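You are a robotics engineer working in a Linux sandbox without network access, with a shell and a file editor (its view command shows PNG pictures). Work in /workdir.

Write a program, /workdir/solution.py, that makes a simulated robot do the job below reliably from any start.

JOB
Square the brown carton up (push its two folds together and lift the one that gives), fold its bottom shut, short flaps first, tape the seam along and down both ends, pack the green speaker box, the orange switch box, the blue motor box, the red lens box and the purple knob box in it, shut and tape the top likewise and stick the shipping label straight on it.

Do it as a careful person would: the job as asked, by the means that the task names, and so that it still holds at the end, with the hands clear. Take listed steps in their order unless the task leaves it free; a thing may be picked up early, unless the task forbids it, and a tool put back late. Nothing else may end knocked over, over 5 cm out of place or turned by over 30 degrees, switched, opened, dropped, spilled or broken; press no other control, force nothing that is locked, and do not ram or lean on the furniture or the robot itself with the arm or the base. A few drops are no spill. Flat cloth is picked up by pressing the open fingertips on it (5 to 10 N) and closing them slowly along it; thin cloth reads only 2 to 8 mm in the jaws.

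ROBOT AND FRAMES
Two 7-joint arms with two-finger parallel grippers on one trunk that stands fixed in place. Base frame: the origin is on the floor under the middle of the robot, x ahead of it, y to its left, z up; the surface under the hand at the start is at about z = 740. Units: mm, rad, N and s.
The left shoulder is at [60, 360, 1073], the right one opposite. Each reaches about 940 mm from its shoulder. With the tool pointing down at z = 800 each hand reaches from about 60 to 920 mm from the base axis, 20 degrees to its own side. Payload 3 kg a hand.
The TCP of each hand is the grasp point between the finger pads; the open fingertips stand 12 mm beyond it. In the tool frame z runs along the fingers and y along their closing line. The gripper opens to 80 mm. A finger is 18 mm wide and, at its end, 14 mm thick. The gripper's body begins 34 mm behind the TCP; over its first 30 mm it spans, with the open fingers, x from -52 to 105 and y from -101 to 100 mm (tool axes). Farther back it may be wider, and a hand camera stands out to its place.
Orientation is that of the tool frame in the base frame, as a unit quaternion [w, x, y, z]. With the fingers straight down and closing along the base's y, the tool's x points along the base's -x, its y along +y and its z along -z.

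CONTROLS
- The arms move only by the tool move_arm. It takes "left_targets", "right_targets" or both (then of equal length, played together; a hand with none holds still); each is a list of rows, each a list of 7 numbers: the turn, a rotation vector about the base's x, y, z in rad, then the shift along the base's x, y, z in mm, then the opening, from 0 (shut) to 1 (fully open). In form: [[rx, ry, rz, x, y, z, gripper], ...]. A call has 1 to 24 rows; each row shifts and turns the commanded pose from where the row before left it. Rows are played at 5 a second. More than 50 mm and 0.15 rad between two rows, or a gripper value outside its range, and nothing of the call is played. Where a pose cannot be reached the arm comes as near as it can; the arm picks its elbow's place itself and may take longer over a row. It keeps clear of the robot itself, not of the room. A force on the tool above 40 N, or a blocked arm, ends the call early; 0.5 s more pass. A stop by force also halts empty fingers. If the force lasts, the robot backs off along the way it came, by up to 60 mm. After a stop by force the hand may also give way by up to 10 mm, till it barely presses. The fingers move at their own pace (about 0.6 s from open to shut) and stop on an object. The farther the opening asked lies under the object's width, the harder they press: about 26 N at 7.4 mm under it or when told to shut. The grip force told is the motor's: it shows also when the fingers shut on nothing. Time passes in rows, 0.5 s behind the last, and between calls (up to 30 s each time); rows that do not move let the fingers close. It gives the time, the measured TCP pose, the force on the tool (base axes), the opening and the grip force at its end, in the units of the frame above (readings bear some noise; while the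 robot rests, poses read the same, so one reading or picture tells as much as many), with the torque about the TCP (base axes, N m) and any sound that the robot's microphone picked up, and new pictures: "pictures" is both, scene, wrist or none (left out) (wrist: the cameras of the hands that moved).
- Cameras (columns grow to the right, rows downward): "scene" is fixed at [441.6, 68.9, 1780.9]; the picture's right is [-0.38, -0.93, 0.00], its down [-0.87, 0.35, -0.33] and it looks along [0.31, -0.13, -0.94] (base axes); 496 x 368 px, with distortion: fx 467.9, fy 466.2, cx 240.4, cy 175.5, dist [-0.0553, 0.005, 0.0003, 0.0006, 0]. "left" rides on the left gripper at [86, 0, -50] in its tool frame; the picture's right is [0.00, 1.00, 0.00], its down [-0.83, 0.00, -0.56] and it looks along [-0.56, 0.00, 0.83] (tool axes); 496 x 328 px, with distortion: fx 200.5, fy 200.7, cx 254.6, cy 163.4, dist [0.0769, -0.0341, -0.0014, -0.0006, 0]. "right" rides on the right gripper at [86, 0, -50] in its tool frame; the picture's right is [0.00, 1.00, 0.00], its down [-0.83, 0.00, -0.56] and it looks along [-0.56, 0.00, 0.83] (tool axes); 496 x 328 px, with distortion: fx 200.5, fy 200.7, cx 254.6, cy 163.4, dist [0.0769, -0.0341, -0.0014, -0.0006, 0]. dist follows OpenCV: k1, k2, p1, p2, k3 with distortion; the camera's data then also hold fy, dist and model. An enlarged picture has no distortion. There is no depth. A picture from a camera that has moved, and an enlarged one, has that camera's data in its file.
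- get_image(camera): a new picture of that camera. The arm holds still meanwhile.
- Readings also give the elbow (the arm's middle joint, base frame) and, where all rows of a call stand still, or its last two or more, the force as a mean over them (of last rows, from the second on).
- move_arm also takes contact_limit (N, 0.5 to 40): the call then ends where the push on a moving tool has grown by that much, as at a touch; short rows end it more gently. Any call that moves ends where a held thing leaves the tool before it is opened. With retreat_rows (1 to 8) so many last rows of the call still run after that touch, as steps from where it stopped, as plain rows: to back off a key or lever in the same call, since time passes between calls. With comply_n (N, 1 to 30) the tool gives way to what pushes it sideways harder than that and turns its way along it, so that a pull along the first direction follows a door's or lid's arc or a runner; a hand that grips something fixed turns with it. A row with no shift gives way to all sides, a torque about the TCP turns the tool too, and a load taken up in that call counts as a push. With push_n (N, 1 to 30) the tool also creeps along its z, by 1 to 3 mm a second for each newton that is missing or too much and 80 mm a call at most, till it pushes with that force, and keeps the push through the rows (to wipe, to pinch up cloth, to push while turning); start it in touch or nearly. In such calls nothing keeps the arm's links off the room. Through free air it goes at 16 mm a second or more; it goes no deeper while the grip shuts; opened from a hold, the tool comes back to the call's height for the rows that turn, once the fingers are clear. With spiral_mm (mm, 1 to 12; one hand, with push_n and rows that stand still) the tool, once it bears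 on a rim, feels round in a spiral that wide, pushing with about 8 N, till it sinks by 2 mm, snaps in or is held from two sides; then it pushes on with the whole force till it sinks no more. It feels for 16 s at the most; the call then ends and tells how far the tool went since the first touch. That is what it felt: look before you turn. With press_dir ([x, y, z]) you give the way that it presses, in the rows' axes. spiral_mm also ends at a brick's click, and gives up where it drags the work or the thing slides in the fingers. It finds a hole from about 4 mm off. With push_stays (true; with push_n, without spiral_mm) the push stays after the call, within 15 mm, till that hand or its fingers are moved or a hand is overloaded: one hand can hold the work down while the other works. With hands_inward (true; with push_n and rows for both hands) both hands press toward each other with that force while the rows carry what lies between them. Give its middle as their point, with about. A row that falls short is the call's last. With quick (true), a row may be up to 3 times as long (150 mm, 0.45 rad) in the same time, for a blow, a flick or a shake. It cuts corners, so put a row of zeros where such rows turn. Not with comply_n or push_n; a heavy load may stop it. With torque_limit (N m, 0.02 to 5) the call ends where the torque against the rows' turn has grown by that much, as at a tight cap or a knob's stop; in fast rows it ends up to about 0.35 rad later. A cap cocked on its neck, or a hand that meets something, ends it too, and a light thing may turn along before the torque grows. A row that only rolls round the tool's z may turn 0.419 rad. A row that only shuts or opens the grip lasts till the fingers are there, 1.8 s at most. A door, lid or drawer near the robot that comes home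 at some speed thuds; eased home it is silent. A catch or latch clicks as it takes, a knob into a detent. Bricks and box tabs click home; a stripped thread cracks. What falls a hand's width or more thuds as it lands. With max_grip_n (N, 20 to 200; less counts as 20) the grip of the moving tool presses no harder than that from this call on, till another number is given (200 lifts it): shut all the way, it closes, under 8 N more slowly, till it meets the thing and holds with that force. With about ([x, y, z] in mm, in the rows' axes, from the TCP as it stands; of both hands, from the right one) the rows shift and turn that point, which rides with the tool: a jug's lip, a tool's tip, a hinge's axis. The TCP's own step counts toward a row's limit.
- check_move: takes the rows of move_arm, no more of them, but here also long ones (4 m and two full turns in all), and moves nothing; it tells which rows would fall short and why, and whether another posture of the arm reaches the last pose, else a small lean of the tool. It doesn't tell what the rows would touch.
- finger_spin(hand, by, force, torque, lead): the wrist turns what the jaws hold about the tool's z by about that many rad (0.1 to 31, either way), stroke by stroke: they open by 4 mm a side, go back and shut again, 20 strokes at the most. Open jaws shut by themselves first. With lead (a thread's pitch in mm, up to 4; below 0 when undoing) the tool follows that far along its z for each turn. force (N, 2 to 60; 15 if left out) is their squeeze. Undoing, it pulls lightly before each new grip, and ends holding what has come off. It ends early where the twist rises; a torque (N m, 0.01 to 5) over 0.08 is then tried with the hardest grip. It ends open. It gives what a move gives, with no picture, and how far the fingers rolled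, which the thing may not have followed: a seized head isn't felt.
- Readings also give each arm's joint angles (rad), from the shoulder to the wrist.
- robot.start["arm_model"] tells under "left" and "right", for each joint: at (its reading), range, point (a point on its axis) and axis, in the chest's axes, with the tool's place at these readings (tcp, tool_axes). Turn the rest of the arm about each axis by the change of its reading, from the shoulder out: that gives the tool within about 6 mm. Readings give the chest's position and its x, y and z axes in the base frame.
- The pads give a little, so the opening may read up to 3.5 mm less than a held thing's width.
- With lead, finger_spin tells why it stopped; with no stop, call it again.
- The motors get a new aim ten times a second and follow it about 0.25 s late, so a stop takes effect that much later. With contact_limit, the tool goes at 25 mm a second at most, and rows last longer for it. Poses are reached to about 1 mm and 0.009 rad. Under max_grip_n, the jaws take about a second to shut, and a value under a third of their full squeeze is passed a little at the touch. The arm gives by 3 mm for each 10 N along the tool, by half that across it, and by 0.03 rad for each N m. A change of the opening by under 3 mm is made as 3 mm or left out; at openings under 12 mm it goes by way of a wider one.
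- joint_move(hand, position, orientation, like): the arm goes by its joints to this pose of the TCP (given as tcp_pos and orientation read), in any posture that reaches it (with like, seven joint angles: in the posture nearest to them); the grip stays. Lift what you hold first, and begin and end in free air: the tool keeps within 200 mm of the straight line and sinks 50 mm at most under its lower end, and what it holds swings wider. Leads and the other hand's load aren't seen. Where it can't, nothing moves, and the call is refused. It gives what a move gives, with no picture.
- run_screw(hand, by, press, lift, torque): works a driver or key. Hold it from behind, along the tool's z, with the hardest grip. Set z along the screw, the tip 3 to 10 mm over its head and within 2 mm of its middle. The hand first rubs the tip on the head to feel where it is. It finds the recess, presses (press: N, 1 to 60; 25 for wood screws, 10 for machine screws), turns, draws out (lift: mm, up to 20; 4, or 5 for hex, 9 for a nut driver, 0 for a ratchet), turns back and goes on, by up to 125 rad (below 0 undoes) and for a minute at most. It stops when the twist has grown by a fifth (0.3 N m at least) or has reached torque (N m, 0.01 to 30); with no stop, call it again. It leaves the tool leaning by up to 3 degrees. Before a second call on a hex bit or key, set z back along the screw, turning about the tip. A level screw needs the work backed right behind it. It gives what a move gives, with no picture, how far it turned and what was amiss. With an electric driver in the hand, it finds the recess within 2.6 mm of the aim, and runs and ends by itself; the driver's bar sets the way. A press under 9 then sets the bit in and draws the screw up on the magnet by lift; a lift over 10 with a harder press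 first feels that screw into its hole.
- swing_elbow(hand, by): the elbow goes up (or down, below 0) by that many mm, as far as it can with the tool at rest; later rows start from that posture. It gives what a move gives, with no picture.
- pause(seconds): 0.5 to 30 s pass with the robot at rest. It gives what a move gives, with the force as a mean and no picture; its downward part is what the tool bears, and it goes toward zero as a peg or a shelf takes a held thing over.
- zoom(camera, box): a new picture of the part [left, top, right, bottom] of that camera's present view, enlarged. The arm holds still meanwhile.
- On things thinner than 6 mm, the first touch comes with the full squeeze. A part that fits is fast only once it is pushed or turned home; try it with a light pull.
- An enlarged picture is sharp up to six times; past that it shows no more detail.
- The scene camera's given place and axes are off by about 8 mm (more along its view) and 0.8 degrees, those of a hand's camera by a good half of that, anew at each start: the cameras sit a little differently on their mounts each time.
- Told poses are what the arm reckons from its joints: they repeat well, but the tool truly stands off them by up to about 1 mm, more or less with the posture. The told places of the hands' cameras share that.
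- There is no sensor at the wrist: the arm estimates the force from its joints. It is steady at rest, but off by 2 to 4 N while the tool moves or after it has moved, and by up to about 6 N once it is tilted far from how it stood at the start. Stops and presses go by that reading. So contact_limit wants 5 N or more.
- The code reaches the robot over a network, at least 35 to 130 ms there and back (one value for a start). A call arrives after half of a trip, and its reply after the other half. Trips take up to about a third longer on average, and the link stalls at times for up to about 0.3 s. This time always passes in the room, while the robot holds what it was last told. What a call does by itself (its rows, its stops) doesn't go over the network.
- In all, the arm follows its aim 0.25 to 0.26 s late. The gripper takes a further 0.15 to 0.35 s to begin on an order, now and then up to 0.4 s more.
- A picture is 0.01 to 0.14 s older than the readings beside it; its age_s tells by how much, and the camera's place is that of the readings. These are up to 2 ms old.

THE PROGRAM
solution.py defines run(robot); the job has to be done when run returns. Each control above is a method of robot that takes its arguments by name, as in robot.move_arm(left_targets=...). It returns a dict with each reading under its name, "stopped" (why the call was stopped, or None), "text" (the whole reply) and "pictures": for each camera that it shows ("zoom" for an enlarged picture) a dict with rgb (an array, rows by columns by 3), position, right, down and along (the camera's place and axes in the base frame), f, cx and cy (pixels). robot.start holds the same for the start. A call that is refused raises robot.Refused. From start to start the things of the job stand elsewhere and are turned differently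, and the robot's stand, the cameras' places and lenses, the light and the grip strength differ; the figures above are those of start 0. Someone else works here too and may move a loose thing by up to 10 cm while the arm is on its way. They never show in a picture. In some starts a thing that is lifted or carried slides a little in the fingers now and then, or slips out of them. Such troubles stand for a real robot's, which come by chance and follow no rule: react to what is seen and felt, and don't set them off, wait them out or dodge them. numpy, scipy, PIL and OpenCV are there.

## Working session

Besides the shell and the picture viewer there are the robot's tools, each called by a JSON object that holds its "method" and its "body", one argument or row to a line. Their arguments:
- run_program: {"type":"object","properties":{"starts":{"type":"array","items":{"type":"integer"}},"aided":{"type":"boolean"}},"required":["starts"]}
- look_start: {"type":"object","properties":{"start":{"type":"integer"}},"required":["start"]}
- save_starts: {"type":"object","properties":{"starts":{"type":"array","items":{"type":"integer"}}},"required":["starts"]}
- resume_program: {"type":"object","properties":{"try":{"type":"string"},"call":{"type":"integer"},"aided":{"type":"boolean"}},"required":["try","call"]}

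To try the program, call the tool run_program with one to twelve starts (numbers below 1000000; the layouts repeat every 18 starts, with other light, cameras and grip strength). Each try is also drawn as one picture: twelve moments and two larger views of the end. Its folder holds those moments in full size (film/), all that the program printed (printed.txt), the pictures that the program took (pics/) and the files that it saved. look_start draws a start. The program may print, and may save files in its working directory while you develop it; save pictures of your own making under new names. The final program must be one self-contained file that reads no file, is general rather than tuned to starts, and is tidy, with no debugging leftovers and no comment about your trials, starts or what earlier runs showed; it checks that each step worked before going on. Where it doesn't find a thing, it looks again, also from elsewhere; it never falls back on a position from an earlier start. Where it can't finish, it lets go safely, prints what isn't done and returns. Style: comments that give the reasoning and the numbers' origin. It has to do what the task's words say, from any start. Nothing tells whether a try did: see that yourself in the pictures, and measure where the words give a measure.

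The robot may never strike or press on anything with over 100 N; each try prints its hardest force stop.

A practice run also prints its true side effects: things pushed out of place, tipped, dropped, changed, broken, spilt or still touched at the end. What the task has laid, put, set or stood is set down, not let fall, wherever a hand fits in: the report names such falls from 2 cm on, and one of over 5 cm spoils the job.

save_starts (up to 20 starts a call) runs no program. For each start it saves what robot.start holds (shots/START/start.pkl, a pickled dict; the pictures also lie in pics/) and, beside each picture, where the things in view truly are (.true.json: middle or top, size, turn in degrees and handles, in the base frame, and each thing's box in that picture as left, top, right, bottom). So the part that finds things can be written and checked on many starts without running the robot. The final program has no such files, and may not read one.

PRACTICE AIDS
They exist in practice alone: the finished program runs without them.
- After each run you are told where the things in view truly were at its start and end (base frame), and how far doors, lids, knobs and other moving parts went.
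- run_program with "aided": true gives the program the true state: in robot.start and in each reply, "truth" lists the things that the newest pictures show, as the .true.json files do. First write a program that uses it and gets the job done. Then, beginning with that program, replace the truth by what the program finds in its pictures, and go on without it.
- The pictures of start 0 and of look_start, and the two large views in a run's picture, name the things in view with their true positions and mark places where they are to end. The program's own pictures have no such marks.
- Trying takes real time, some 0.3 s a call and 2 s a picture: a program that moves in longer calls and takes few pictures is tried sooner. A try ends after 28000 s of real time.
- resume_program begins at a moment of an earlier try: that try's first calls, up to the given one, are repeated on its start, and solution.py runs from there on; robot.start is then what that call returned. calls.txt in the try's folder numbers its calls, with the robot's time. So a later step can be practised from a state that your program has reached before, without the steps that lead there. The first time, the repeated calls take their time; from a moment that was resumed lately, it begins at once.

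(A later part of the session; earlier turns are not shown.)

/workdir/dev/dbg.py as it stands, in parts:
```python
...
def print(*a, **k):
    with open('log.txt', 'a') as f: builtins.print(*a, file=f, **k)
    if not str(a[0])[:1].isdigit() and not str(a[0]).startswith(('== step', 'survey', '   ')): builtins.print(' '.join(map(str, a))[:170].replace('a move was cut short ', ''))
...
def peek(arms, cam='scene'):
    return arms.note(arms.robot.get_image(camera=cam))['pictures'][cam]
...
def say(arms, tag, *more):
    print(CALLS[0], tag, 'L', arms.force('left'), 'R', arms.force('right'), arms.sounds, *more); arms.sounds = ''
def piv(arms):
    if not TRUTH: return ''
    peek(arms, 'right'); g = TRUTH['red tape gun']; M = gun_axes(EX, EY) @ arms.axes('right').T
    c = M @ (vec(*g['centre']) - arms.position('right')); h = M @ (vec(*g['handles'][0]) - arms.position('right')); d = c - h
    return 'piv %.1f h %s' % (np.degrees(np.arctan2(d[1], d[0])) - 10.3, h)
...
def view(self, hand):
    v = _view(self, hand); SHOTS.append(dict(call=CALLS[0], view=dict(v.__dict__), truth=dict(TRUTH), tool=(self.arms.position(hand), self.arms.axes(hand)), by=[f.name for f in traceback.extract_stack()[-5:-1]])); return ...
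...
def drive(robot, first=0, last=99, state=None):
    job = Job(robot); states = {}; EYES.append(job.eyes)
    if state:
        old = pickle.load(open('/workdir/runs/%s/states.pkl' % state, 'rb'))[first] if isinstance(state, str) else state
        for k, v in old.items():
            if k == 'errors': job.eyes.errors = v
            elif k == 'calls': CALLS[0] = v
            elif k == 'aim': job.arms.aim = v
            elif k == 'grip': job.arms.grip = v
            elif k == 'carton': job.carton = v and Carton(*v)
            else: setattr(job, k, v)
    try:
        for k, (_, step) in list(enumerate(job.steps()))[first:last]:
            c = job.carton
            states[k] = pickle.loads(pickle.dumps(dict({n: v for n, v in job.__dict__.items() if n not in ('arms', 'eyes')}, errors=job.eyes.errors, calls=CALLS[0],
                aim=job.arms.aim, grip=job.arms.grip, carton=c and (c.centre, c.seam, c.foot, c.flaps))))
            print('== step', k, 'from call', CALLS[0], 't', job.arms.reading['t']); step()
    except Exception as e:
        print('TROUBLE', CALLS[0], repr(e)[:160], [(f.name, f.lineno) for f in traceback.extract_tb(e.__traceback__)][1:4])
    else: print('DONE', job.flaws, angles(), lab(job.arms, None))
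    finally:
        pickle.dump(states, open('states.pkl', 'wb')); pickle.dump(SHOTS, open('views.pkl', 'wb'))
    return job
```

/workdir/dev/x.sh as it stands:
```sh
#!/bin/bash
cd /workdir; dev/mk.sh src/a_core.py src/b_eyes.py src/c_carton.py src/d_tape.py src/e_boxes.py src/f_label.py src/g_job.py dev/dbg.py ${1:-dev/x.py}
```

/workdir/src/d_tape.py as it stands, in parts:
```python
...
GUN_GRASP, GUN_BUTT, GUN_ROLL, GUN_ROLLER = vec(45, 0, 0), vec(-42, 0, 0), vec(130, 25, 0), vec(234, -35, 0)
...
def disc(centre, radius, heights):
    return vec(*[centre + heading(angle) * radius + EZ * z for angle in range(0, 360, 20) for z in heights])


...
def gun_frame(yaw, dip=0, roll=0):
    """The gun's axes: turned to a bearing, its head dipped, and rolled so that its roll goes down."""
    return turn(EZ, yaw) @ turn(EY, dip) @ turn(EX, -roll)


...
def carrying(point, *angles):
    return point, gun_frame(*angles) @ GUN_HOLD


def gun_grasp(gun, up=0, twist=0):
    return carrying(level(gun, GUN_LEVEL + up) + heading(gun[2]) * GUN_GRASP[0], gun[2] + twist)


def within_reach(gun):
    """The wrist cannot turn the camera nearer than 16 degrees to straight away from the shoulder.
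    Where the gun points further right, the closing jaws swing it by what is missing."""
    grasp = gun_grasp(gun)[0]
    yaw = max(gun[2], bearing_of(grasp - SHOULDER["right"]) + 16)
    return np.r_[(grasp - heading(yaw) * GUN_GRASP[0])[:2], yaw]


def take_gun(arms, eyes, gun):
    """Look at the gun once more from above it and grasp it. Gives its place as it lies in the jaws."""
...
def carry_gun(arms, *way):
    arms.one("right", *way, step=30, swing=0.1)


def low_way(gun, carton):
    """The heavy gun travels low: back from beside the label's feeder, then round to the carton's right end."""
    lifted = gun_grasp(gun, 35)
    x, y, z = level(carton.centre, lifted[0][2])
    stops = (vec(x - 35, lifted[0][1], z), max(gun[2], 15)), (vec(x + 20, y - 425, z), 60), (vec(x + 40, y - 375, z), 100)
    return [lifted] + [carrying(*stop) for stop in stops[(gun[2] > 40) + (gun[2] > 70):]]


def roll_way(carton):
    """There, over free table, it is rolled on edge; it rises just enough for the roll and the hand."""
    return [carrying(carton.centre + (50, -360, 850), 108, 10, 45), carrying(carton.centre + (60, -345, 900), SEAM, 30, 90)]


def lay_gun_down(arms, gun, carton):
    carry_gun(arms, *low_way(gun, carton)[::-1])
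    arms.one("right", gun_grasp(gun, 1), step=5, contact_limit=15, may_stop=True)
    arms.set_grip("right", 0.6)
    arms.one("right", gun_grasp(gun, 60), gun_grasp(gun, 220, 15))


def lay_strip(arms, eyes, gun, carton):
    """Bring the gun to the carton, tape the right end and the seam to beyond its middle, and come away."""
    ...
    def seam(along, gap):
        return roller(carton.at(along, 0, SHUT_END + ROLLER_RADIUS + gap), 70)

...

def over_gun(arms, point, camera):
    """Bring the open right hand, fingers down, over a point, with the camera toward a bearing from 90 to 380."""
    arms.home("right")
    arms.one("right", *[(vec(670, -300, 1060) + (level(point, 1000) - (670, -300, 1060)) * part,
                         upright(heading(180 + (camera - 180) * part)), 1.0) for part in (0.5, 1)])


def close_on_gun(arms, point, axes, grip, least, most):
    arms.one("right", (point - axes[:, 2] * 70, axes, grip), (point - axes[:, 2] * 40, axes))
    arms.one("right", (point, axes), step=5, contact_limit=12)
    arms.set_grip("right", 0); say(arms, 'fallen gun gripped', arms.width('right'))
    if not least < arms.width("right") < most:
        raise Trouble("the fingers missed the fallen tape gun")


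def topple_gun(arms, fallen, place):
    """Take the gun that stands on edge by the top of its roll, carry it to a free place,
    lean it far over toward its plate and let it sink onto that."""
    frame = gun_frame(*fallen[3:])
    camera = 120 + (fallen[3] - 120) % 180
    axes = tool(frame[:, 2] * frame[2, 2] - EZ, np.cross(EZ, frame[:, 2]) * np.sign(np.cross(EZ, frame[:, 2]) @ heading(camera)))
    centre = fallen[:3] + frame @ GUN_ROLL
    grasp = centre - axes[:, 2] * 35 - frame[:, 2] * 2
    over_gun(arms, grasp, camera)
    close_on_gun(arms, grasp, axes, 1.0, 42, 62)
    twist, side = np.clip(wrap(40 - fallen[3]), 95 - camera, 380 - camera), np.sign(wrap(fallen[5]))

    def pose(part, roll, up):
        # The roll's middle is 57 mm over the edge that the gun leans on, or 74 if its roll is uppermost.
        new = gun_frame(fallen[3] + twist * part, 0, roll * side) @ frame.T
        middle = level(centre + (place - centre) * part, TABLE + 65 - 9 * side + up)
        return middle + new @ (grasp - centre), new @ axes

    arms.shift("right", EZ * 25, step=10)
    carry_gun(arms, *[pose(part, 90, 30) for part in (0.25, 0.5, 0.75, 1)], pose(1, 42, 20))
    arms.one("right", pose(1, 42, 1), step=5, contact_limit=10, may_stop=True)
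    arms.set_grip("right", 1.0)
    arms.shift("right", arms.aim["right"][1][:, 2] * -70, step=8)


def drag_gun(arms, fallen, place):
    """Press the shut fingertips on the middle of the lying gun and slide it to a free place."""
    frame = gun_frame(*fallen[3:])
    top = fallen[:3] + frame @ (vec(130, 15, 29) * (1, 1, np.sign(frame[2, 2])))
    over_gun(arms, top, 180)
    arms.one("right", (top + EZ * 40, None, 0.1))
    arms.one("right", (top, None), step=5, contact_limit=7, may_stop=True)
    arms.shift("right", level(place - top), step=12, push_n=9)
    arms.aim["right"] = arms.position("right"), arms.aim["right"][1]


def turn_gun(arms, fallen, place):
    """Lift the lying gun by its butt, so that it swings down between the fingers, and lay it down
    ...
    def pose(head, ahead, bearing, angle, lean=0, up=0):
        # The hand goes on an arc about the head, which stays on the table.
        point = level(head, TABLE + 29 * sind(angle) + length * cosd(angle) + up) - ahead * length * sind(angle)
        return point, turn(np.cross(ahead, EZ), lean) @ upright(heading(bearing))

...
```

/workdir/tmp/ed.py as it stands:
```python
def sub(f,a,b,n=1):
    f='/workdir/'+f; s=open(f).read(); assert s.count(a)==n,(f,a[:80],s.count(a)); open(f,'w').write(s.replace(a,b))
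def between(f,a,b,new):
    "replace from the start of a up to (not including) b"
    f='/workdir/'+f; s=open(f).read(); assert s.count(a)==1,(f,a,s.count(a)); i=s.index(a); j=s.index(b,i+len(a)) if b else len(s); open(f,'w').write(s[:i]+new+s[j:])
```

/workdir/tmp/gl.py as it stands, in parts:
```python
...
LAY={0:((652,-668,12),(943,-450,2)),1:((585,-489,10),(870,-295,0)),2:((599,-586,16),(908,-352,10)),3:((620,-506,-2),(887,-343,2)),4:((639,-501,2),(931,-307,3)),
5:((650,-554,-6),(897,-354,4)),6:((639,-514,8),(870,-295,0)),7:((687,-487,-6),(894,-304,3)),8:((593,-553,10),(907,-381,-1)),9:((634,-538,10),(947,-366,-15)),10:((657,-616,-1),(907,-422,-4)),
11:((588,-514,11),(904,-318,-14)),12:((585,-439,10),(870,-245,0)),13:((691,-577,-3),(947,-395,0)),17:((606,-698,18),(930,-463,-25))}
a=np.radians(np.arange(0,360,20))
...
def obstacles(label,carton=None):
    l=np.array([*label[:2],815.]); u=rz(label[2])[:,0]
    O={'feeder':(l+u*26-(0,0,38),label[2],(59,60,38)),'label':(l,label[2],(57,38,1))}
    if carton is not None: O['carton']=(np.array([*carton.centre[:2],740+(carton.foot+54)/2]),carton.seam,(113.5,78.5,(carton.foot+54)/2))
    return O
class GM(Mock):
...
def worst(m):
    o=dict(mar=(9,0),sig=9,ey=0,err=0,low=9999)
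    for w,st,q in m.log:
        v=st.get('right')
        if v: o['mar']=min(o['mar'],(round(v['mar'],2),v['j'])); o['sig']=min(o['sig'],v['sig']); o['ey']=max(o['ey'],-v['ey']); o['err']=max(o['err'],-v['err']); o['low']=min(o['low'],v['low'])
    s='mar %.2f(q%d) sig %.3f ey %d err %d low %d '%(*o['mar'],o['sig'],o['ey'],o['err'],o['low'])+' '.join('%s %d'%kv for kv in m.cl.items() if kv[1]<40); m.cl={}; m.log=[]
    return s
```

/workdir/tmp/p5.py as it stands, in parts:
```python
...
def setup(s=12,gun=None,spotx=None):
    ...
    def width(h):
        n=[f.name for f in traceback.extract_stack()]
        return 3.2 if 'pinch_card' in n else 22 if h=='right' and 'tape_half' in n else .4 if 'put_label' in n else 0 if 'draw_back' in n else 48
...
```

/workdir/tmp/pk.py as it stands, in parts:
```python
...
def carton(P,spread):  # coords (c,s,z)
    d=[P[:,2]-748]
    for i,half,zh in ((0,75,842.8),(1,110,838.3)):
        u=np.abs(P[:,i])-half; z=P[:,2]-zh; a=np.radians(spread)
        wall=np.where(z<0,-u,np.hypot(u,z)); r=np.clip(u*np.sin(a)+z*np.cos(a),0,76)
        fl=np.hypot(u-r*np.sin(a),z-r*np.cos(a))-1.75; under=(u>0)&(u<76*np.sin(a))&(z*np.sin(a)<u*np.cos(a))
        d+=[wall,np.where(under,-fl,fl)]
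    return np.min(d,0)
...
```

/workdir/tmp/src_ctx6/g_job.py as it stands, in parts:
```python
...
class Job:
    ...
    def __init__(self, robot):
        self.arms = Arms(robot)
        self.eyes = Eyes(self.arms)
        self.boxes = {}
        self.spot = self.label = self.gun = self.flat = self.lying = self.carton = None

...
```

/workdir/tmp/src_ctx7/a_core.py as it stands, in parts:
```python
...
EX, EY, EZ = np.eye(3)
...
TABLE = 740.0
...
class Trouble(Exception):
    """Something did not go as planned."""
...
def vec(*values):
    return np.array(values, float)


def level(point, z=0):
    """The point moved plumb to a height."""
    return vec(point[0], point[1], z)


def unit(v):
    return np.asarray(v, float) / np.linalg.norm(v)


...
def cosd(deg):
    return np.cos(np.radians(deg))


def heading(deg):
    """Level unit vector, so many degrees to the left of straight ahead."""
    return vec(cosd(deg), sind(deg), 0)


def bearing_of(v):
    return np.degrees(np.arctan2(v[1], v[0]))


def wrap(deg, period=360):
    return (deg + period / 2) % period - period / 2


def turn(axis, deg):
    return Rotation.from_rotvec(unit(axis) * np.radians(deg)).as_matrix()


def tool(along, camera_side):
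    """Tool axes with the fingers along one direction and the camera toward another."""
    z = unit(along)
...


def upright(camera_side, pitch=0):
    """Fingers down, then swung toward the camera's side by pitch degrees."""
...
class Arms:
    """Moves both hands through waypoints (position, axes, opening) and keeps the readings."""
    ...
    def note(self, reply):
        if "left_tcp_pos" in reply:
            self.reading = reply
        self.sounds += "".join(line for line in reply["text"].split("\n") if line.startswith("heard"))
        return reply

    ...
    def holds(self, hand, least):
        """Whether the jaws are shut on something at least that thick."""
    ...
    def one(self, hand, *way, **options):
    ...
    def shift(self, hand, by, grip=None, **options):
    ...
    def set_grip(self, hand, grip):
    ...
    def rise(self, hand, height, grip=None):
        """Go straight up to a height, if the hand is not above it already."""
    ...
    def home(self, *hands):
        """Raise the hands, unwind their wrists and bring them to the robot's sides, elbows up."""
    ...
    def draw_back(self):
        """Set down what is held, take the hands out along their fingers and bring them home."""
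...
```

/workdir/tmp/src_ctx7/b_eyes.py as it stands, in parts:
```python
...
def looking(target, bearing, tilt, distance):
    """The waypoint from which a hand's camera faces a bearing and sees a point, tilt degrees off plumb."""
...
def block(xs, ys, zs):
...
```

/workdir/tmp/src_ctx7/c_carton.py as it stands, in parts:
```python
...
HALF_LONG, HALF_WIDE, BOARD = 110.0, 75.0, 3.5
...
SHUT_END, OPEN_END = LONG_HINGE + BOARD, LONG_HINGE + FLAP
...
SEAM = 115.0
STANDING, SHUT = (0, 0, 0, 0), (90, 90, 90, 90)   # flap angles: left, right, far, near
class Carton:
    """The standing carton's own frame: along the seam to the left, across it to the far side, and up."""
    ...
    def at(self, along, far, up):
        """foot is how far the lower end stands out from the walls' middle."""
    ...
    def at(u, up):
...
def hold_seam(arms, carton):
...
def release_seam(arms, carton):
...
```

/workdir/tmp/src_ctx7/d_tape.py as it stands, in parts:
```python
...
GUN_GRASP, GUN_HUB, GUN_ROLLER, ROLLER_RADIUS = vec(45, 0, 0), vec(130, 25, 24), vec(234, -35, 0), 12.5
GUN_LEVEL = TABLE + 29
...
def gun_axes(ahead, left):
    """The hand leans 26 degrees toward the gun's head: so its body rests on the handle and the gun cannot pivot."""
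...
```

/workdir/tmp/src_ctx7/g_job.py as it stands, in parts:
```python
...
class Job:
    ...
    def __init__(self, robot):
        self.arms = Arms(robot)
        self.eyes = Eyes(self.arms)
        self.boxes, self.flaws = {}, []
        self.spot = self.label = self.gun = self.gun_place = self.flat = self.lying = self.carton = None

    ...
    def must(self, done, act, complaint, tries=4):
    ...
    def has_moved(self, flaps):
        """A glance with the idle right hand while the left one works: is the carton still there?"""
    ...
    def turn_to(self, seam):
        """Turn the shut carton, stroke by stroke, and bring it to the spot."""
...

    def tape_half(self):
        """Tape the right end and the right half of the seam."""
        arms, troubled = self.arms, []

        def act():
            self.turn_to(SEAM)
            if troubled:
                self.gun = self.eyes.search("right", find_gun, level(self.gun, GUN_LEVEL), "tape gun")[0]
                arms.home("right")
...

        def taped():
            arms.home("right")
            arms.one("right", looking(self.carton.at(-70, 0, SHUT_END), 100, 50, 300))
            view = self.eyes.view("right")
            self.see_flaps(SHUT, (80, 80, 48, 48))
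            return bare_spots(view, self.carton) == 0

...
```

```bash
cd /workdir; cat > tmp/e2.py <<'E'
from ed import *
between('src/g_job.py','    def tape_half(self):','        def taped():','''    def look_for_gun(self):
        """Where the gun lies and which way up: its handle's middle, and its yaw, dip and roll."""
        near, views, best = level(self.carton.centre + (70, -370, 0), GUN_LEVEL), [], (None, 0.0)
        for bearing, tilt, distance in ((-10, 30, 520), (40, 35, 400), (-50, 35, 400), (0, 25, 380)):
            self.arms.home("right") if not views else None
            self.arms.one("right", looking(near, bearing, tilt, distance), may_stop=True)
            views.append(self.eyes.view("right"))
            best = find_fallen_gun(views); say(self.arms, 'fallen', len(views), best[0], '%.2f' % best[1], true_fallen())
            if best[1] > 0.3:
                near = level(best[0][:3] + gun_frame(*best[0][3:]) @ GUN_GRASP * 2, GUN_LEVEL)
            if len(views) > 2 and best[1] > 0.6:
                return best[0]
        raise Trouble("the tape gun is not to be seen")

    def put_gun_back(self):
        """Bring a gun that has fallen, or was set down on the way, back to its place."""
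        arms, free = self.arms, self.carton.centre + (10, -375, 0)

        def act():
            frame = gun_frame(*fallen[3:])
            lying = np.r_[fallen[:2], wrap(bearing_of(frame[:, 0]))]
            grasp = gun_grasp(lying)[0]
            hemmed_in = grasp[0] > 790 or np.linalg.norm(level(grasp - level(self.label))) < 175 \\
                or np.linalg.norm(level(grasp) - self.carton.centre) < 250 or fallen[2] > GUN_LEVEL + 8 or abs(frame[2, 2]) < 0.97
            if abs(frame[2, 2]) < 0.55:
                topple_gun(arms, fallen, free); say(arms, 'toppled')
            elif hemmed_in:
                drag_gun(arms, fallen, free); say(arms, 'dragged')
            elif frame[2, 2] < 0 or not within_reach(lying)[2] - 20 < lying[2] < 140:
                turn_gun(arms, fallen, free); say(arms, 'turned')
            else:
                carry_gun(arms, *low_way(take_gun(arms, self.eyes, lying), self.carton))
                lay_gun_down(arms, self.gun, self.carton); say(arms, 'put back')
            arms.rise("right", 960)

        def back():
            fallen[:] = self.look_for_gun()
            return np.linalg.norm(level(fallen) - level(self.gun)) < 25 and np.trace(gun_frame(*fallen[3:]).T @ gun_frame(self.gun[2])) > 2.93

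        fallen = np.zeros(6)
        if not back():
            self.must(back, act, "the tape gun could not be put back", 8)

    def tape_half(self):
        """Tape the right end and the right half of the seam."""
        arms = self.arms

        def act():
            self.turn_to(SEAM)
            hold_seam(arms, self.carton)
            if self.has_moved(SHUT):
                raise Trouble("the carton has moved")
            try:
                self.gun = take_gun(arms, self.eyes, self.gun)
                try:
                    lay_strip(arms, self.eyes, self.gun, self.carton)
                finally:
                    if arms.holds("right", 15):
                        lay_gun_down(arms, self.gun, self.carton)
            except Trouble:
                arms.draw_back()
                self.put_gun_back()
                raise
            release_seam(arms, self.carton)

''')
sub('src/g_job.py','self.gun = self.gun_place = self.flat','self.gun = self.flat')
sub('dev/dbg.py','M = gun_axes(EX, EY) @','M = GUN_HOLD @')
open('/workdir/dev/dbg.py','a').write('''
def true_fallen(g=None):
    g = g or TRUTH.get('red tape gun')
    if not g: return None
    h = vec(*g['handles'][0]); d = vec(*g['centre']) - h; best = None
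    P = np.vstack([HANDLE, ROLL, disc(GUN_ROLLER, 12.5, (-26, 26)), block((70, 150), (-40, 30), (-29,))])
    for r in (1, 45, 89, 135, 179, -135, -89, -45):
        def f(v):
            R = gun_frame(*v)
            return np.r_[R @ vec(95, 17.2, 0) - d, np.degrees(np.arccos(np.clip(R[2, 2], -1, 1))) - g['tilt'], wrap(v[0] - g['yaw']) * 0.3, ((P @ R.T)[:, 2].min() + h[2] - TABLE) * 0.2]
        o = least_squares(f, [g['yaw'], 0, r])
        if best is None or o.cost < best.cost: best = o
    return np.r_[h, wrap(best.x)]
def hang(arms):
    if not TRUTH: return ''
    peek(arms); g = TRUTH['red tape gun']; return vec(*g['centre']) - vec(*g['handles'][0]), g['tilt'], arms.width('right')
''')
E
cd tmp; python e2.py; cd ..; cat > dev/x.py <<'E'


def find_fallen_gun(views):
    return true_fallen(), 1.0


def run(robot):
    job = drive(robot, 0, 5); arms = job.arms
    chance = np.random.default_rng(int(robot.start['left_tcp_pos'][0] * 10))
    c = job.carton
    def roller(point, dip):
        frame = gun_frame(c.seam, dip, 90)
        return point - frame @ (GUN_ROLLER - GUN_GRASP), frame @ GUN_HOLD
    wall = lambda depth, gap: roller(c.at(-(HALF_LONG + BOARD + ROLLER_RADIUS + gap), 0, SHUT_END - depth + gap * 0.4), 37)
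    try:
        for n in chance.permutation([0.5, 1.3, 1.9, 2.5, 3.0]):
            try:
                job.gun = take_gun(arms, job.eyes, job.gun)
                way = low_way(job.gun, c); carry_gun(arms, *way)
                way = [way[-1]] + roll_way(c) + [wall(48, 20), wall(40, 10)]
                k = int(n); a, b = way[k], way[k + 1]; f = n - k
                mid = a[0] + (b[0] - a[0]) * f, Rotation.from_rotvec(Rotation.from_matrix(b[1] @ a[1].T).as_rotvec() * f).as_matrix() @ a[1]
                carry_gun(arms, *way[1:k + 1], mid)
                arms.set_grip('right', chance.choice([0.35, 0.6]))
                arms.shift('right', arms.aim['right'][1][:, 2] * -45, step=10, may_stop=True)
            except Trouble as e: print('T', e)
            arms.draw_back(); peek(arms); print('DROP', n, true_fallen())
            job.put_gun_back()
    except Exception as e:
        print('TROUBLE', CALLS[0], repr(e)[:160], [(f.name, f.lineno) for f in traceback.extract_tb(e.__traceback__)][1:4])
    pickle.dump(SHOTS, open('views.pkl', 'wb'))
E
cat > tmp/g6.py <<'E'
from gl import *
import p5
g,m0,job=p5.setup(7); globals().update({k:v for k,v in g.items() if k not in('print','__builtins__')})
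g['hang']=g['true_fallen']=lambda *a:0; g['coloured']=lambda *a:np.ones(3,bool)
def fresh(s):
    gun,label=LAY[s]; c=Carton(vec(np.clip(label[0]-235,630,660),-5),115,SHUT_END); m=GM(); m.O=obstacles(label,c); m.cl={}; A=Arms(m)
    return vec(*gun),c,m,A
for s in (7,12,13,17):
    gun,c,m,A=fresh(s); A.width=lambda h:22; g['find_gun']=lambda v:(gun,1)
    gun=take_gun(A,job.eyes,gun); print(s,'take',worst(m)); m.hold=(GUN_GRASP,GUN_HOLD)
    lay_strip(A,job.eyes,gun,c); print('  strip',worst(m)); lay_gun_down(A,gun,c); print('  down',worst(m))
gun,c,m,A=fresh(12); free=c.centre+(10,-375,0)
for yaw in (0,60,100,140,200,270):
    for f,fn,w in (((760,-360,772,yaw,-21,90),topple_gun,53),((760,-360,765,yaw,-8,-90),topple_gun,48),((720,-400,769,yaw,0,180),turn_gun,20),((720,-400,769,yaw,0,0),turn_gun,20),((800,-360,769,yaw,0,0),drag_gun,0)):
        gun,c,m,A=fresh(12); A.width=lambda h:w; fn(A,vec(*f),free); A.rise('right',960); print(fn.__name__,f,worst(m))
E
python tmp/g6.py
```

```text
7 take mar 0.21(q7) sig 0.146 ey 384 err 0 low 849 hand-table 14Traceback (most recent call last):
  File "/workdir/tmp/g6.py", line 11, in <module>
    lay_strip(A,job.eyes,gun,c); print('  strip',worst(m)); lay_gun_down(A,gun,c); print('  down',worst(m))
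    ~~~~~~~~~^^^^^^^^^^^^^^^^^^
  File "src/d_tape.py.prog", line 132, in lay_strip
  File "src/d_tape.py.prog", line 86, in low_way
TypeError: slice indices must be integers or None or have an __index__ method
```

```bash
cd /workdir; cat > tmp/e3.py <<'E'
from ed import *
sub('src/d_tape.py','''(vec(x - 35, lifted[0][1], z), max(gun[2], 15)), (vec''','''(vec(x - 35, lifted[0][1], z), 20), (vec''')
sub('src/d_tape.py','''[carrying(*stop) for stop in stops[(gun[2] > 40) + (gun[2] > 70):]]''','''[carrying(point, yaw) for point, yaw in stops if yaw > gun[2] - 20]''')
E
cd tmp; python e3.py; cd ..; python tmp/g6.py
```

```text
7 take mar 0.21(q7) sig 0.146 ey 384 err 0 low 849 hand-table 14
  strip mar 0.21(q7) sig 0.149 ey 245 err 0 low 871 gun-feeder 33 gun-label 17 gun-carton -23 gun-table 13
  down mar 0.20(q7) sig 0.164 ey 235 err 0 low 850 hand-table 15 gun-feeder 33 gun-label 17 gun-carton 33 gun-table 1
12 take mar 0.39(q7) sig 0.146 ey 384 err 0 low 849 hand-table 14
  strip mar 0.33(q5) sig 0.159 ey 232 err 0 low 871 gun-feeder 34 gun-label 21 gun-carton -23 gun-table 13
  down mar 0.42(q7) sig 0.145 ey 219 err 0 low 850 hand-table 15 gun-feeder 34 gun-label 23 gun-carton 33 gun-table 1
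13 take mar 0.16(q7) sig 0.146 ey 384 err 0 low 849 hand-table 14
  strip mar 0.16(q7) sig 0.140 ey 252 err 0 low 871 gun-carton -23 gun-table 13
  down mar 0.15(q7) sig 0.164 ey 265 err 0 low 850 hand-table 15 gun-carton 33 gun-table 1
17 take mar 0.55(q2) sig 0.146 ey 384 err 0 low 849 hand-table 14
  strip mar 0.41(q5) sig 0.121 ey 326 err 0 low 871 gun-label 34 gun-carton -23 gun-table 13
  down mar 0.59(q2) sig 0.158 ey 339 err 0 low 850 hand-table 15 gun-label 34 gun-carton 33 gun-table 1
topple_gun (760, -360, 772, 0, -21, 90) mar 0.00(q2) sig 0.000 ey 534 err 351 low 768 hand-feeder 32 hand-table 20
topple_gun (760, -360, 765, 0, -8, -90) mar 0.00(q4) sig 0.000 ey 368 err 258 low 804 hand-feeder 32
turn_gun (720, -400, 769, 0, 0, 180) mar 0.50(q7) sig 0.054 ey 423 err 0 low 863 hand-table 16
turn_gun (720, -400, 769, 0, 0, 0) mar 0.74(q4) sig 0.054 ey 458 err 0 low 863 hand-table 16
drag_gun (800, -360, 769, 0, 0, 0) mar 0.00(q2) sig 0.002 ey 367 err 574 low 767 hand-feeder 15 hand-label 18
topple_gun (760, -360, 772, 60, -21, 90) mar 0.06(q4) sig 0.002 ey 469 err 260 low 859 hand-feeder 3 hand-label 2 hand-table 20
topple_gun (760, -360, 765, 60, -8, -90) mar 0.73(q2) sig 0.075 ey 365 err 0 low 884 hand-feeder 15 hand-label 14
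turn_gun (720, -400, 769, 60, 0, 180) mar 0.50(q7) sig 0.113 ey 423 err 0 low 863 hand-table 17
turn_gun (720, -400, 769, 60, 0, 0) mar 0.99(q2) sig 0.113 ey 453 err 0 low 863 hand-table 16
drag_gun (800, -360, 769, 60, 0, 0) mar 0.17(q4) sig 0.009 ey 369 err 9 low 892 hand-feeder -24 hand-label 0
topple_gun (760, -360, 772, 100, -21, 90) mar 0.00(q4) sig 0.003 ey 473 err 207 low 776 hand-table 20
topple_gun (760, -360, 765, 100, -8, -90) mar 0.75(q4) sig 0.144 ey 357 err 0 low 884 
turn_gun (720, -400, 769, 100, 0, 180) mar 0.49(q7) sig 0.154 ey 434 err 0 low 863 hand-table 16
turn_gun (720, -400, 769, 100, 0, 0) mar 0.91(q2) sig 0.154 ey 456 err 0 low 863 hand-table 17
drag_gun (800, -360, 769, 100, 0, 0) mar 0.86(q2) sig 0.128 ey 373 err 0 low 892 hand-feeder 35 hand-label 27
topple_gun (760, -360, 772, 140, -21, 90) mar 0.28(q7) sig 0.001 ey 347 err 90 low 859 hand-feeder 17 hand-label 5 hand-table 20
topple_gun (760, -360, 765, 140, -8, -90) mar 0.00(q6) sig 0.095 ey 347 err 51 low 860 
turn_gun (720, -400, 769, 140, 0, 180) mar 0.86(q2) sig 0.141 ey 441 err 0 low 863 hand-table 17
turn_gun (720, -400, 769, 140, 0, 0) mar 0.49(q7) sig 0.141 ey 429 err 0 low 863 hand-table 17
drag_gun (800, -360, 769, 140, 0, 0) mar 0.95(q4) sig 0.174 ey 371 err 0 low 892 
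topple_gun (760, -360, 772, 200, -21, 90) mar 0.00(q4) sig 0.007 ey 374 err 54 low 859 hand-feeder 17 hand-label 5 hand-table 20
topple_gun (760, -360, 765, 200, -8, -90) mar 0.00(q6) sig 0.095 ey 375 err 51 low 859 
turn_gun (720, -400, 769, 200, 0, 180) mar 0.85(q2) sig 0.138 ey 451 err 0 low 863 hand-table 16
turn_gun (720, -400, 769, 200, 0, 0) mar 0.48(q7) sig 0.138 ey 441 err 0 low 863 hand-table 16
drag_gun (800, -360, 769, 200, 0, 0) mar 0.95(q4) sig 0.175 ey 379 err 0 low 892 
topple_gun (760, -360, 772, 270, -21, 90) mar 0.00(q7) sig 0.005 ey 511 err 7 low 859 hand-table 20
topple_gun (760, -360, 765, 270, -8, -90) mar 0.38(q7) sig 0.129 ey 441 err 0 low 884 hand-carton 30
turn_gun (720, -400, 769, 270, 0, 180) mar 0.94(q2) sig 0.140 ey 459 err 0 low 863 hand-feeder 36 hand-table 16
turn_gun (720, -400, 769, 270, 0, 0) mar 0.49(q7) sig 0.140 ey 434 err 0 low 863 hand-feeder 36 hand-table 17
drag_gun (800, -360, 769, 270, 0, 0) mar 0.67(q2) sig 0.078 ey 409 err 0 low 892 
```

```bash
cd /workdir; cat > tmp/e4.py <<'E'
from ed import *
between('src/d_tape.py','def over_gun','def close_on_gun','''def over_gun(arms, point, camera):
    """Bring the open right hand, fingers down, over a point, with the camera toward a bearing from 90 to 380."""
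    arms.home("right")
    first, last = arms.aim["right"][0], vec(min(point[0], 800), point[1], 970)
    arms.one("right", *[(first + (last - first) * part, upright(heading(180 + (camera - 180) * part)), 1.0) for part in (0.5, 1)])


''')
between('src/d_tape.py','''    frame = gun_frame(*fallen[3:])
    camera = 120 + (fallen[3] - 120) % 180
    axes = tool(frame[:, 2]''','''    def pose(part, roll, up):''','''    frame, side = gun_frame(*fallen[3:]), np.sign(wrap(fallen[5]))
    camera = 170 + (fallen[3] - 170) % 180
    axes = tool(frame[:, 1] * side, frame[:, 0] * cosd(camera - fallen[3]))
    centre = fallen[:3] + frame @ GUN_ROLL
    grasp = centre - axes[:, 2] * 35 - frame[:, 2] * 2
    over_gun(arms, grasp, camera)
    close_on_gun(arms, grasp, axes, 1.0, 42, 62)
    twist = np.clip(wrap(25 - fallen[3]), 180 - camera, 370 - camera)

''')
sub('src/d_tape.py','''    arms.one("right", (top + EZ * 40, None, 0.1))
''','''    arms.one("right", (top + EZ * 40, upright(-EX, -20), 0.1))
''')
E
cd tmp; python e4.py; cd ..; cat > tmp/g6.py <<'E'
from gl import *
import p5
g,m0,job=p5.setup(7); globals().update({k:v for k,v in g.items() if k not in('print','__builtins__')})
g['hang']=g['true_fallen']=lambda *a:0; g['coloured']=lambda *a:np.ones(3,bool)
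def fresh(s):
    gun,label=LAY[s]; c=Carton(vec(np.clip(label[0]-235,630,660),-5),115,SHUT_END); m=GM(); m.O=obstacles(label,c); m.cl={}; A=Arms(m)
    return vec(*gun),c,m,A
gun,c,m,A=fresh(13); free=c.centre+(10,-375,0)
for yaw in (0,60,100,140,165,200,270):
    for f,fn,w in (((795,yaw,-21,90),topple_gun,53),((810,yaw,-8,-90),topple_gun,48),((769,yaw,0,180),turn_gun,20),((769,yaw,0,0),drag_gun,0)):
        f=np.r_[vec({topple_gun:810,turn_gun:720,drag_gun:850}[fn],-290,f[0])-gun_frame(*f[1:])@GUN_ROLL,f[1:]]
        gun,c,m,A=fresh(13); A.width=lambda h:w; fn(A,vec(*f),free); A.rise('right',960); print(fn.__name__,f.round(),worst(m))
E
python tmp/g6.py
```

```text
topple_gun [ 680. -290.  772.    0.  -21.   90.] mar 0.76(q2) sig 0.100 ey 490 err 0 low 867 hand-table 27
topple_gun [ 685. -290.  767.    0.   -8.  -90.] mar 0.88(q4) sig 0.109 ey 378 err 0 low 885 
turn_gun [ 590. -265.  769.    0.    0.  180.] mar 0.50(q7) sig 0.160 ey 438 err 0 low 863 hand-table 16
drag_gun [ 720. -315.  769.    0.    0.    0.] mar 0.59(q6) sig 0.110 ey 376 err 0 low 884 
topple_gun [ 745. -403.  772.   60.  -21.   90.] mar 0.77(q2) sig 0.101 ey 476 err 0 low 867 hand-table 27
topple_gun [ 747. -398.  767.   60.   -8.  -90.] mar 0.86(q2) sig 0.109 ey 370 err 0 low 885 
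turn_gun [ 633. -390.  769.   60.    0.  180.] mar 0.50(q7) sig 0.163 ey 435 err 0 low 863 hand-table 17
drag_gun [ 807. -415.  769.   60.    0.    0.] mar 0.59(q6) sig 0.109 ey 377 err 0 low 884 hand-label 33
topple_gun [ 833. -418.  772.  100.  -21.   90.] mar 0.68(q2) sig 0.086 ey 473 err 0 low 867 hand-table 27
topple_gun [ 832. -413.  767.  100.   -8.  -90.] mar 0.78(q2) sig 0.102 ey 379 err 0 low 885 
turn_gun [ 718. -422.  769.  100.    0.  180.] mar 0.49(q7) sig 0.157 ey 440 err 0 low 863 hand-table 16
drag_gun [ 897. -414.  769.  100.    0.    0.] mar 0.59(q6) sig 0.109 ey 377 err 0 low 884 hand-label 32
topple_gun [ 910. -374.  772.  140.  -21.   90.] mar 0.00(q4) sig 0.003 ey 457 err 159 low 817 hand-feeder 14 hand-label 13 hand-table 27
topple_gun [ 906. -371.  767.  140.   -8.  -90.] mar 0.69(q2) sig 0.069 ey 377 err 0 low 885 
turn_gun [ 804. -393.  769.  140.    0.  180.] mar 0.55(q2) sig 0.071 ey 460 err 0 low 863 hand-feeder -1 hand-label -1 hand-table 17
drag_gun [ 966. -354.  769.  140.    0.    0.] mar 0.59(q6) sig 0.108 ey 378 err 0 low 884 hand-label 35
topple_gun [ 936. -324.  772.  165.  -21.   90.] mar 0.00(q2) sig 0.000 ey 492 err 249 low 766 hand-feeder 14 hand-label 24 hand-table 27
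topple_gun [ 931. -322.  767.  165.   -8.  -90.] mar 0.64(q2) sig 0.049 ey 379 err 0 low 885 
turn_gun [ 839. -348.  769.  165.    0.  180.] mar 0.00(q2) sig 0.002 ey 468 err 120 low 792 hand-feeder -1 hand-label -1 hand-table 16
drag_gun [ 982. -299.  769.  165.    0.    0.] mar 0.59(q6) sig 0.108 ey 378 err 0 low 884 hand-label 38
topple_gun [ 932. -245.  772.  200.  -21.   90.] mar 0.00(q2) sig 0.005 ey 349 err 277 low 767 hand-label 38 hand-carton 22 hand-table 27
topple_gun [ 928. -247.  767.  200.   -8.  -90.] mar 0.66(q2) sig 0.043 ey 485 err 0 low 885 
turn_gun [ 851. -269.  769.  200.    0.  180.] mar 0.00(q2) sig 0.002 ey 460 err 182 low 778 hand-feeder -7 hand-label 0 hand-table 16
drag_gun [ 964. -222.  769.  200.    0.    0.] mar 0.59(q6) sig 0.108 ey 378 err 0 low 884 
topple_gun [ 810. -160.  772.  270.  -21.   90.] mar 0.03(q7) sig 0.090 ey 575 err 0 low 867 hand-table 27
topple_gun [ 810. -165.  767.  270.   -8.  -90.] mar 0.56(q7) sig 0.099 ey 439 err 0 low 885 hand-carton 35
turn_gun [ 745. -160.  769.  270.    0.  180.] mar 0.75(q2) sig 0.122 ey 474 err 0 low 863 hand-carton -28 hand-table 17
drag_gun [ 825. -160.  769.  270.    0.    0.] mar 0.59(q6) sig 0.109 ey 377 err 0 low 884 
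```

```bash
cd /workdir; cat > tmp/e5.py <<'E'
from ed import *
between('src/d_tape.py','''    frame, side = gun_frame(*fallen[3:]), np.sign(wrap(fallen[5]))''','''    arms.set_grip("right", 1.0)
    arms.shift("right", arms.aim["right"][1][:, 2] * -70''','''    frame = gun_frame(*fallen[3:])
    centre, axle = fallen[:3] + frame @ GUN_ROLL, frame[:, 2]
    edge = unit(np.cross(axle, EZ))
    camera = 170 + (bearing_of(edge) - 170) % 180
    axes = tool(np.cross(axle, edge), heading(camera))
    grasp = centre - axes[:, 2] * 35 - axle * 2
    over_gun(arms, grasp, camera)
    close_on_gun(arms, grasp, axes, 1.0, 42, 62)
    twist = np.clip(wrap(35 - fallen[3]), 180 - camera, 370 - camera)

    def pose(part, lean, up):
        # Leaning by 48 degrees, the hand's body is still 20 mm over the table and the roll's middle 57 mm.
        new = turn(EZ, twist * part) @ turn(edge, lean - np.degrees(np.arcsin(axle[2])))
        return level(centre + (place - centre) * part, TABLE + 57 + up) + new @ (grasp - centre), new @ axes

    arms.shift("right", EZ * 25, step=10)
    carry_gun(arms, *[pose(part, 0, 40) for part in (0.25, 0.5, 0.75, 1)], pose(1, 48, 25))
    arms.one("right", pose(1, 48, 1), step=5, contact_limit=10, may_stop=True)
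''')
sub('src/g_job.py','self.carton.centre + (10, -375, 0)','self.carton.centre - EY * 375')
E
cd tmp; python e5.py; cd ..; sed -i 's/(10,-375,0)/(0,-375,0)/' tmp/g6.py; python tmp/g6.py | grep topple; python - <<'E'
import numpy as np
from scipy.spatial.transform import Rotation as R
ax=np.array([-1.,0,0]); e=np.cross(ax,[0,0,1]); print(np.cross(ax,e), R.from_rotvec(e*.8).apply(ax))
E
```

```text
topple_gun [ 680. -290.  772.    0.  -21.   90.] mar 0.67(q2) sig 0.072 ey 475 err 0 low 868 hand-table 28
topple_gun [ 685. -290.  767.    0.   -8.  -90.] mar 0.73(q4) sig 0.106 ey 381 err 0 low 868 hand-table 28
topple_gun [ 745. -403.  772.   60.  -21.   90.] mar 0.67(q2) sig 0.072 ey 470 err 0 low 868 hand-table 28
topple_gun [ 747. -398.  767.   60.   -8.  -90.] mar 0.73(q4) sig 0.107 ey 374 err 0 low 868 hand-table 28
topple_gun [ 833. -418.  772.  100.  -21.   90.] mar 0.68(q2) sig 0.073 ey 467 err 0 low 868 hand-table 28
topple_gun [ 832. -413.  767.  100.   -8.  -90.] mar 0.73(q4) sig 0.107 ey 369 err 0 low 868 hand-table 28
topple_gun [ 910. -374.  772.  140.  -21.   90.] mar 0.68(q2) sig 0.073 ey 464 err 0 low 868 hand-table 28
topple_gun [ 906. -371.  767.  140.   -8.  -90.] mar 0.73(q4) sig 0.107 ey 373 err 0 low 868 hand-table 28
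topple_gun [ 936. -324.  772.  165.  -21.   90.] mar 0.68(q2) sig 0.072 ey 462 err 0 low 868 hand-table 28
topple_gun [ 931. -322.  767.  165.   -8.  -90.] mar 0.72(q4) sig 0.106 ey 378 err 0 low 868 hand-table 28
topple_gun [ 932. -245.  772.  200.  -21.   90.] mar 0.79(q2) sig 0.107 ey 364 err 0 low 868 hand-carton 20 hand-table 28
topple_gun [ 928. -247.  767.  200.   -8.  -90.] mar 0.81(q2) sig 0.105 ey 487 err 0 low 868 hand-table 28
topple_gun [ 810. -160.  772.  270.  -21.   90.] mar 0.00(q7) sig 0.109 ey 573 err 0 low 868 hand-table 28
topple_gun [ 810. -165.  767.  270.   -8.  -90.] mar 0.56(q7) sig 0.104 ey 438 err 0 low 868 hand-carton 20 hand-table 28
[-0.  0. -1.] [-0.69670671  0.          0.71735609]
```

```bash
cd /workdir; cat > tmp/e6.py <<'E'
from ed import *
between('src/g_job.py','''            grasp = gun_grasp(lying)[0]
            hemmed_in''','''            else:
                carry_gun(''','''            handy = frame[2, 2] > 0 and within_reach(lying)[2] - 20 < lying[2] < 140
            grasp = level(fallen[:3] + frame @ (GUN_GRASP if handy else GUN_BUTT))
            # The hand's body reaches 101 mm from the grasp, the label 70 mm from its middle, the carton 138.
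            room = min(790 - grasp[0], np.linalg.norm(grasp - level(self.label)) - 175, np.linalg.norm(grasp - self.carton.centre) - 245)
            if abs(frame[2, 2]) < 0.55:
                topple_gun(arms, fallen, free); say(arms, 'toppled')
            elif room < 0 or abs(frame[2, 2]) < 0.97:
                drag_gun(arms, fallen, free + EY * 30); say(arms, 'dragged')
            elif not handy:
                turn_gun(arms, fallen, free); say(arms, 'turned')
''')
E
cd tmp; python e6.py; cd ..; dev/x.sh; python -c "import ast;ast.parse(open('solution.py').read())"
```

```text
(no output)
```

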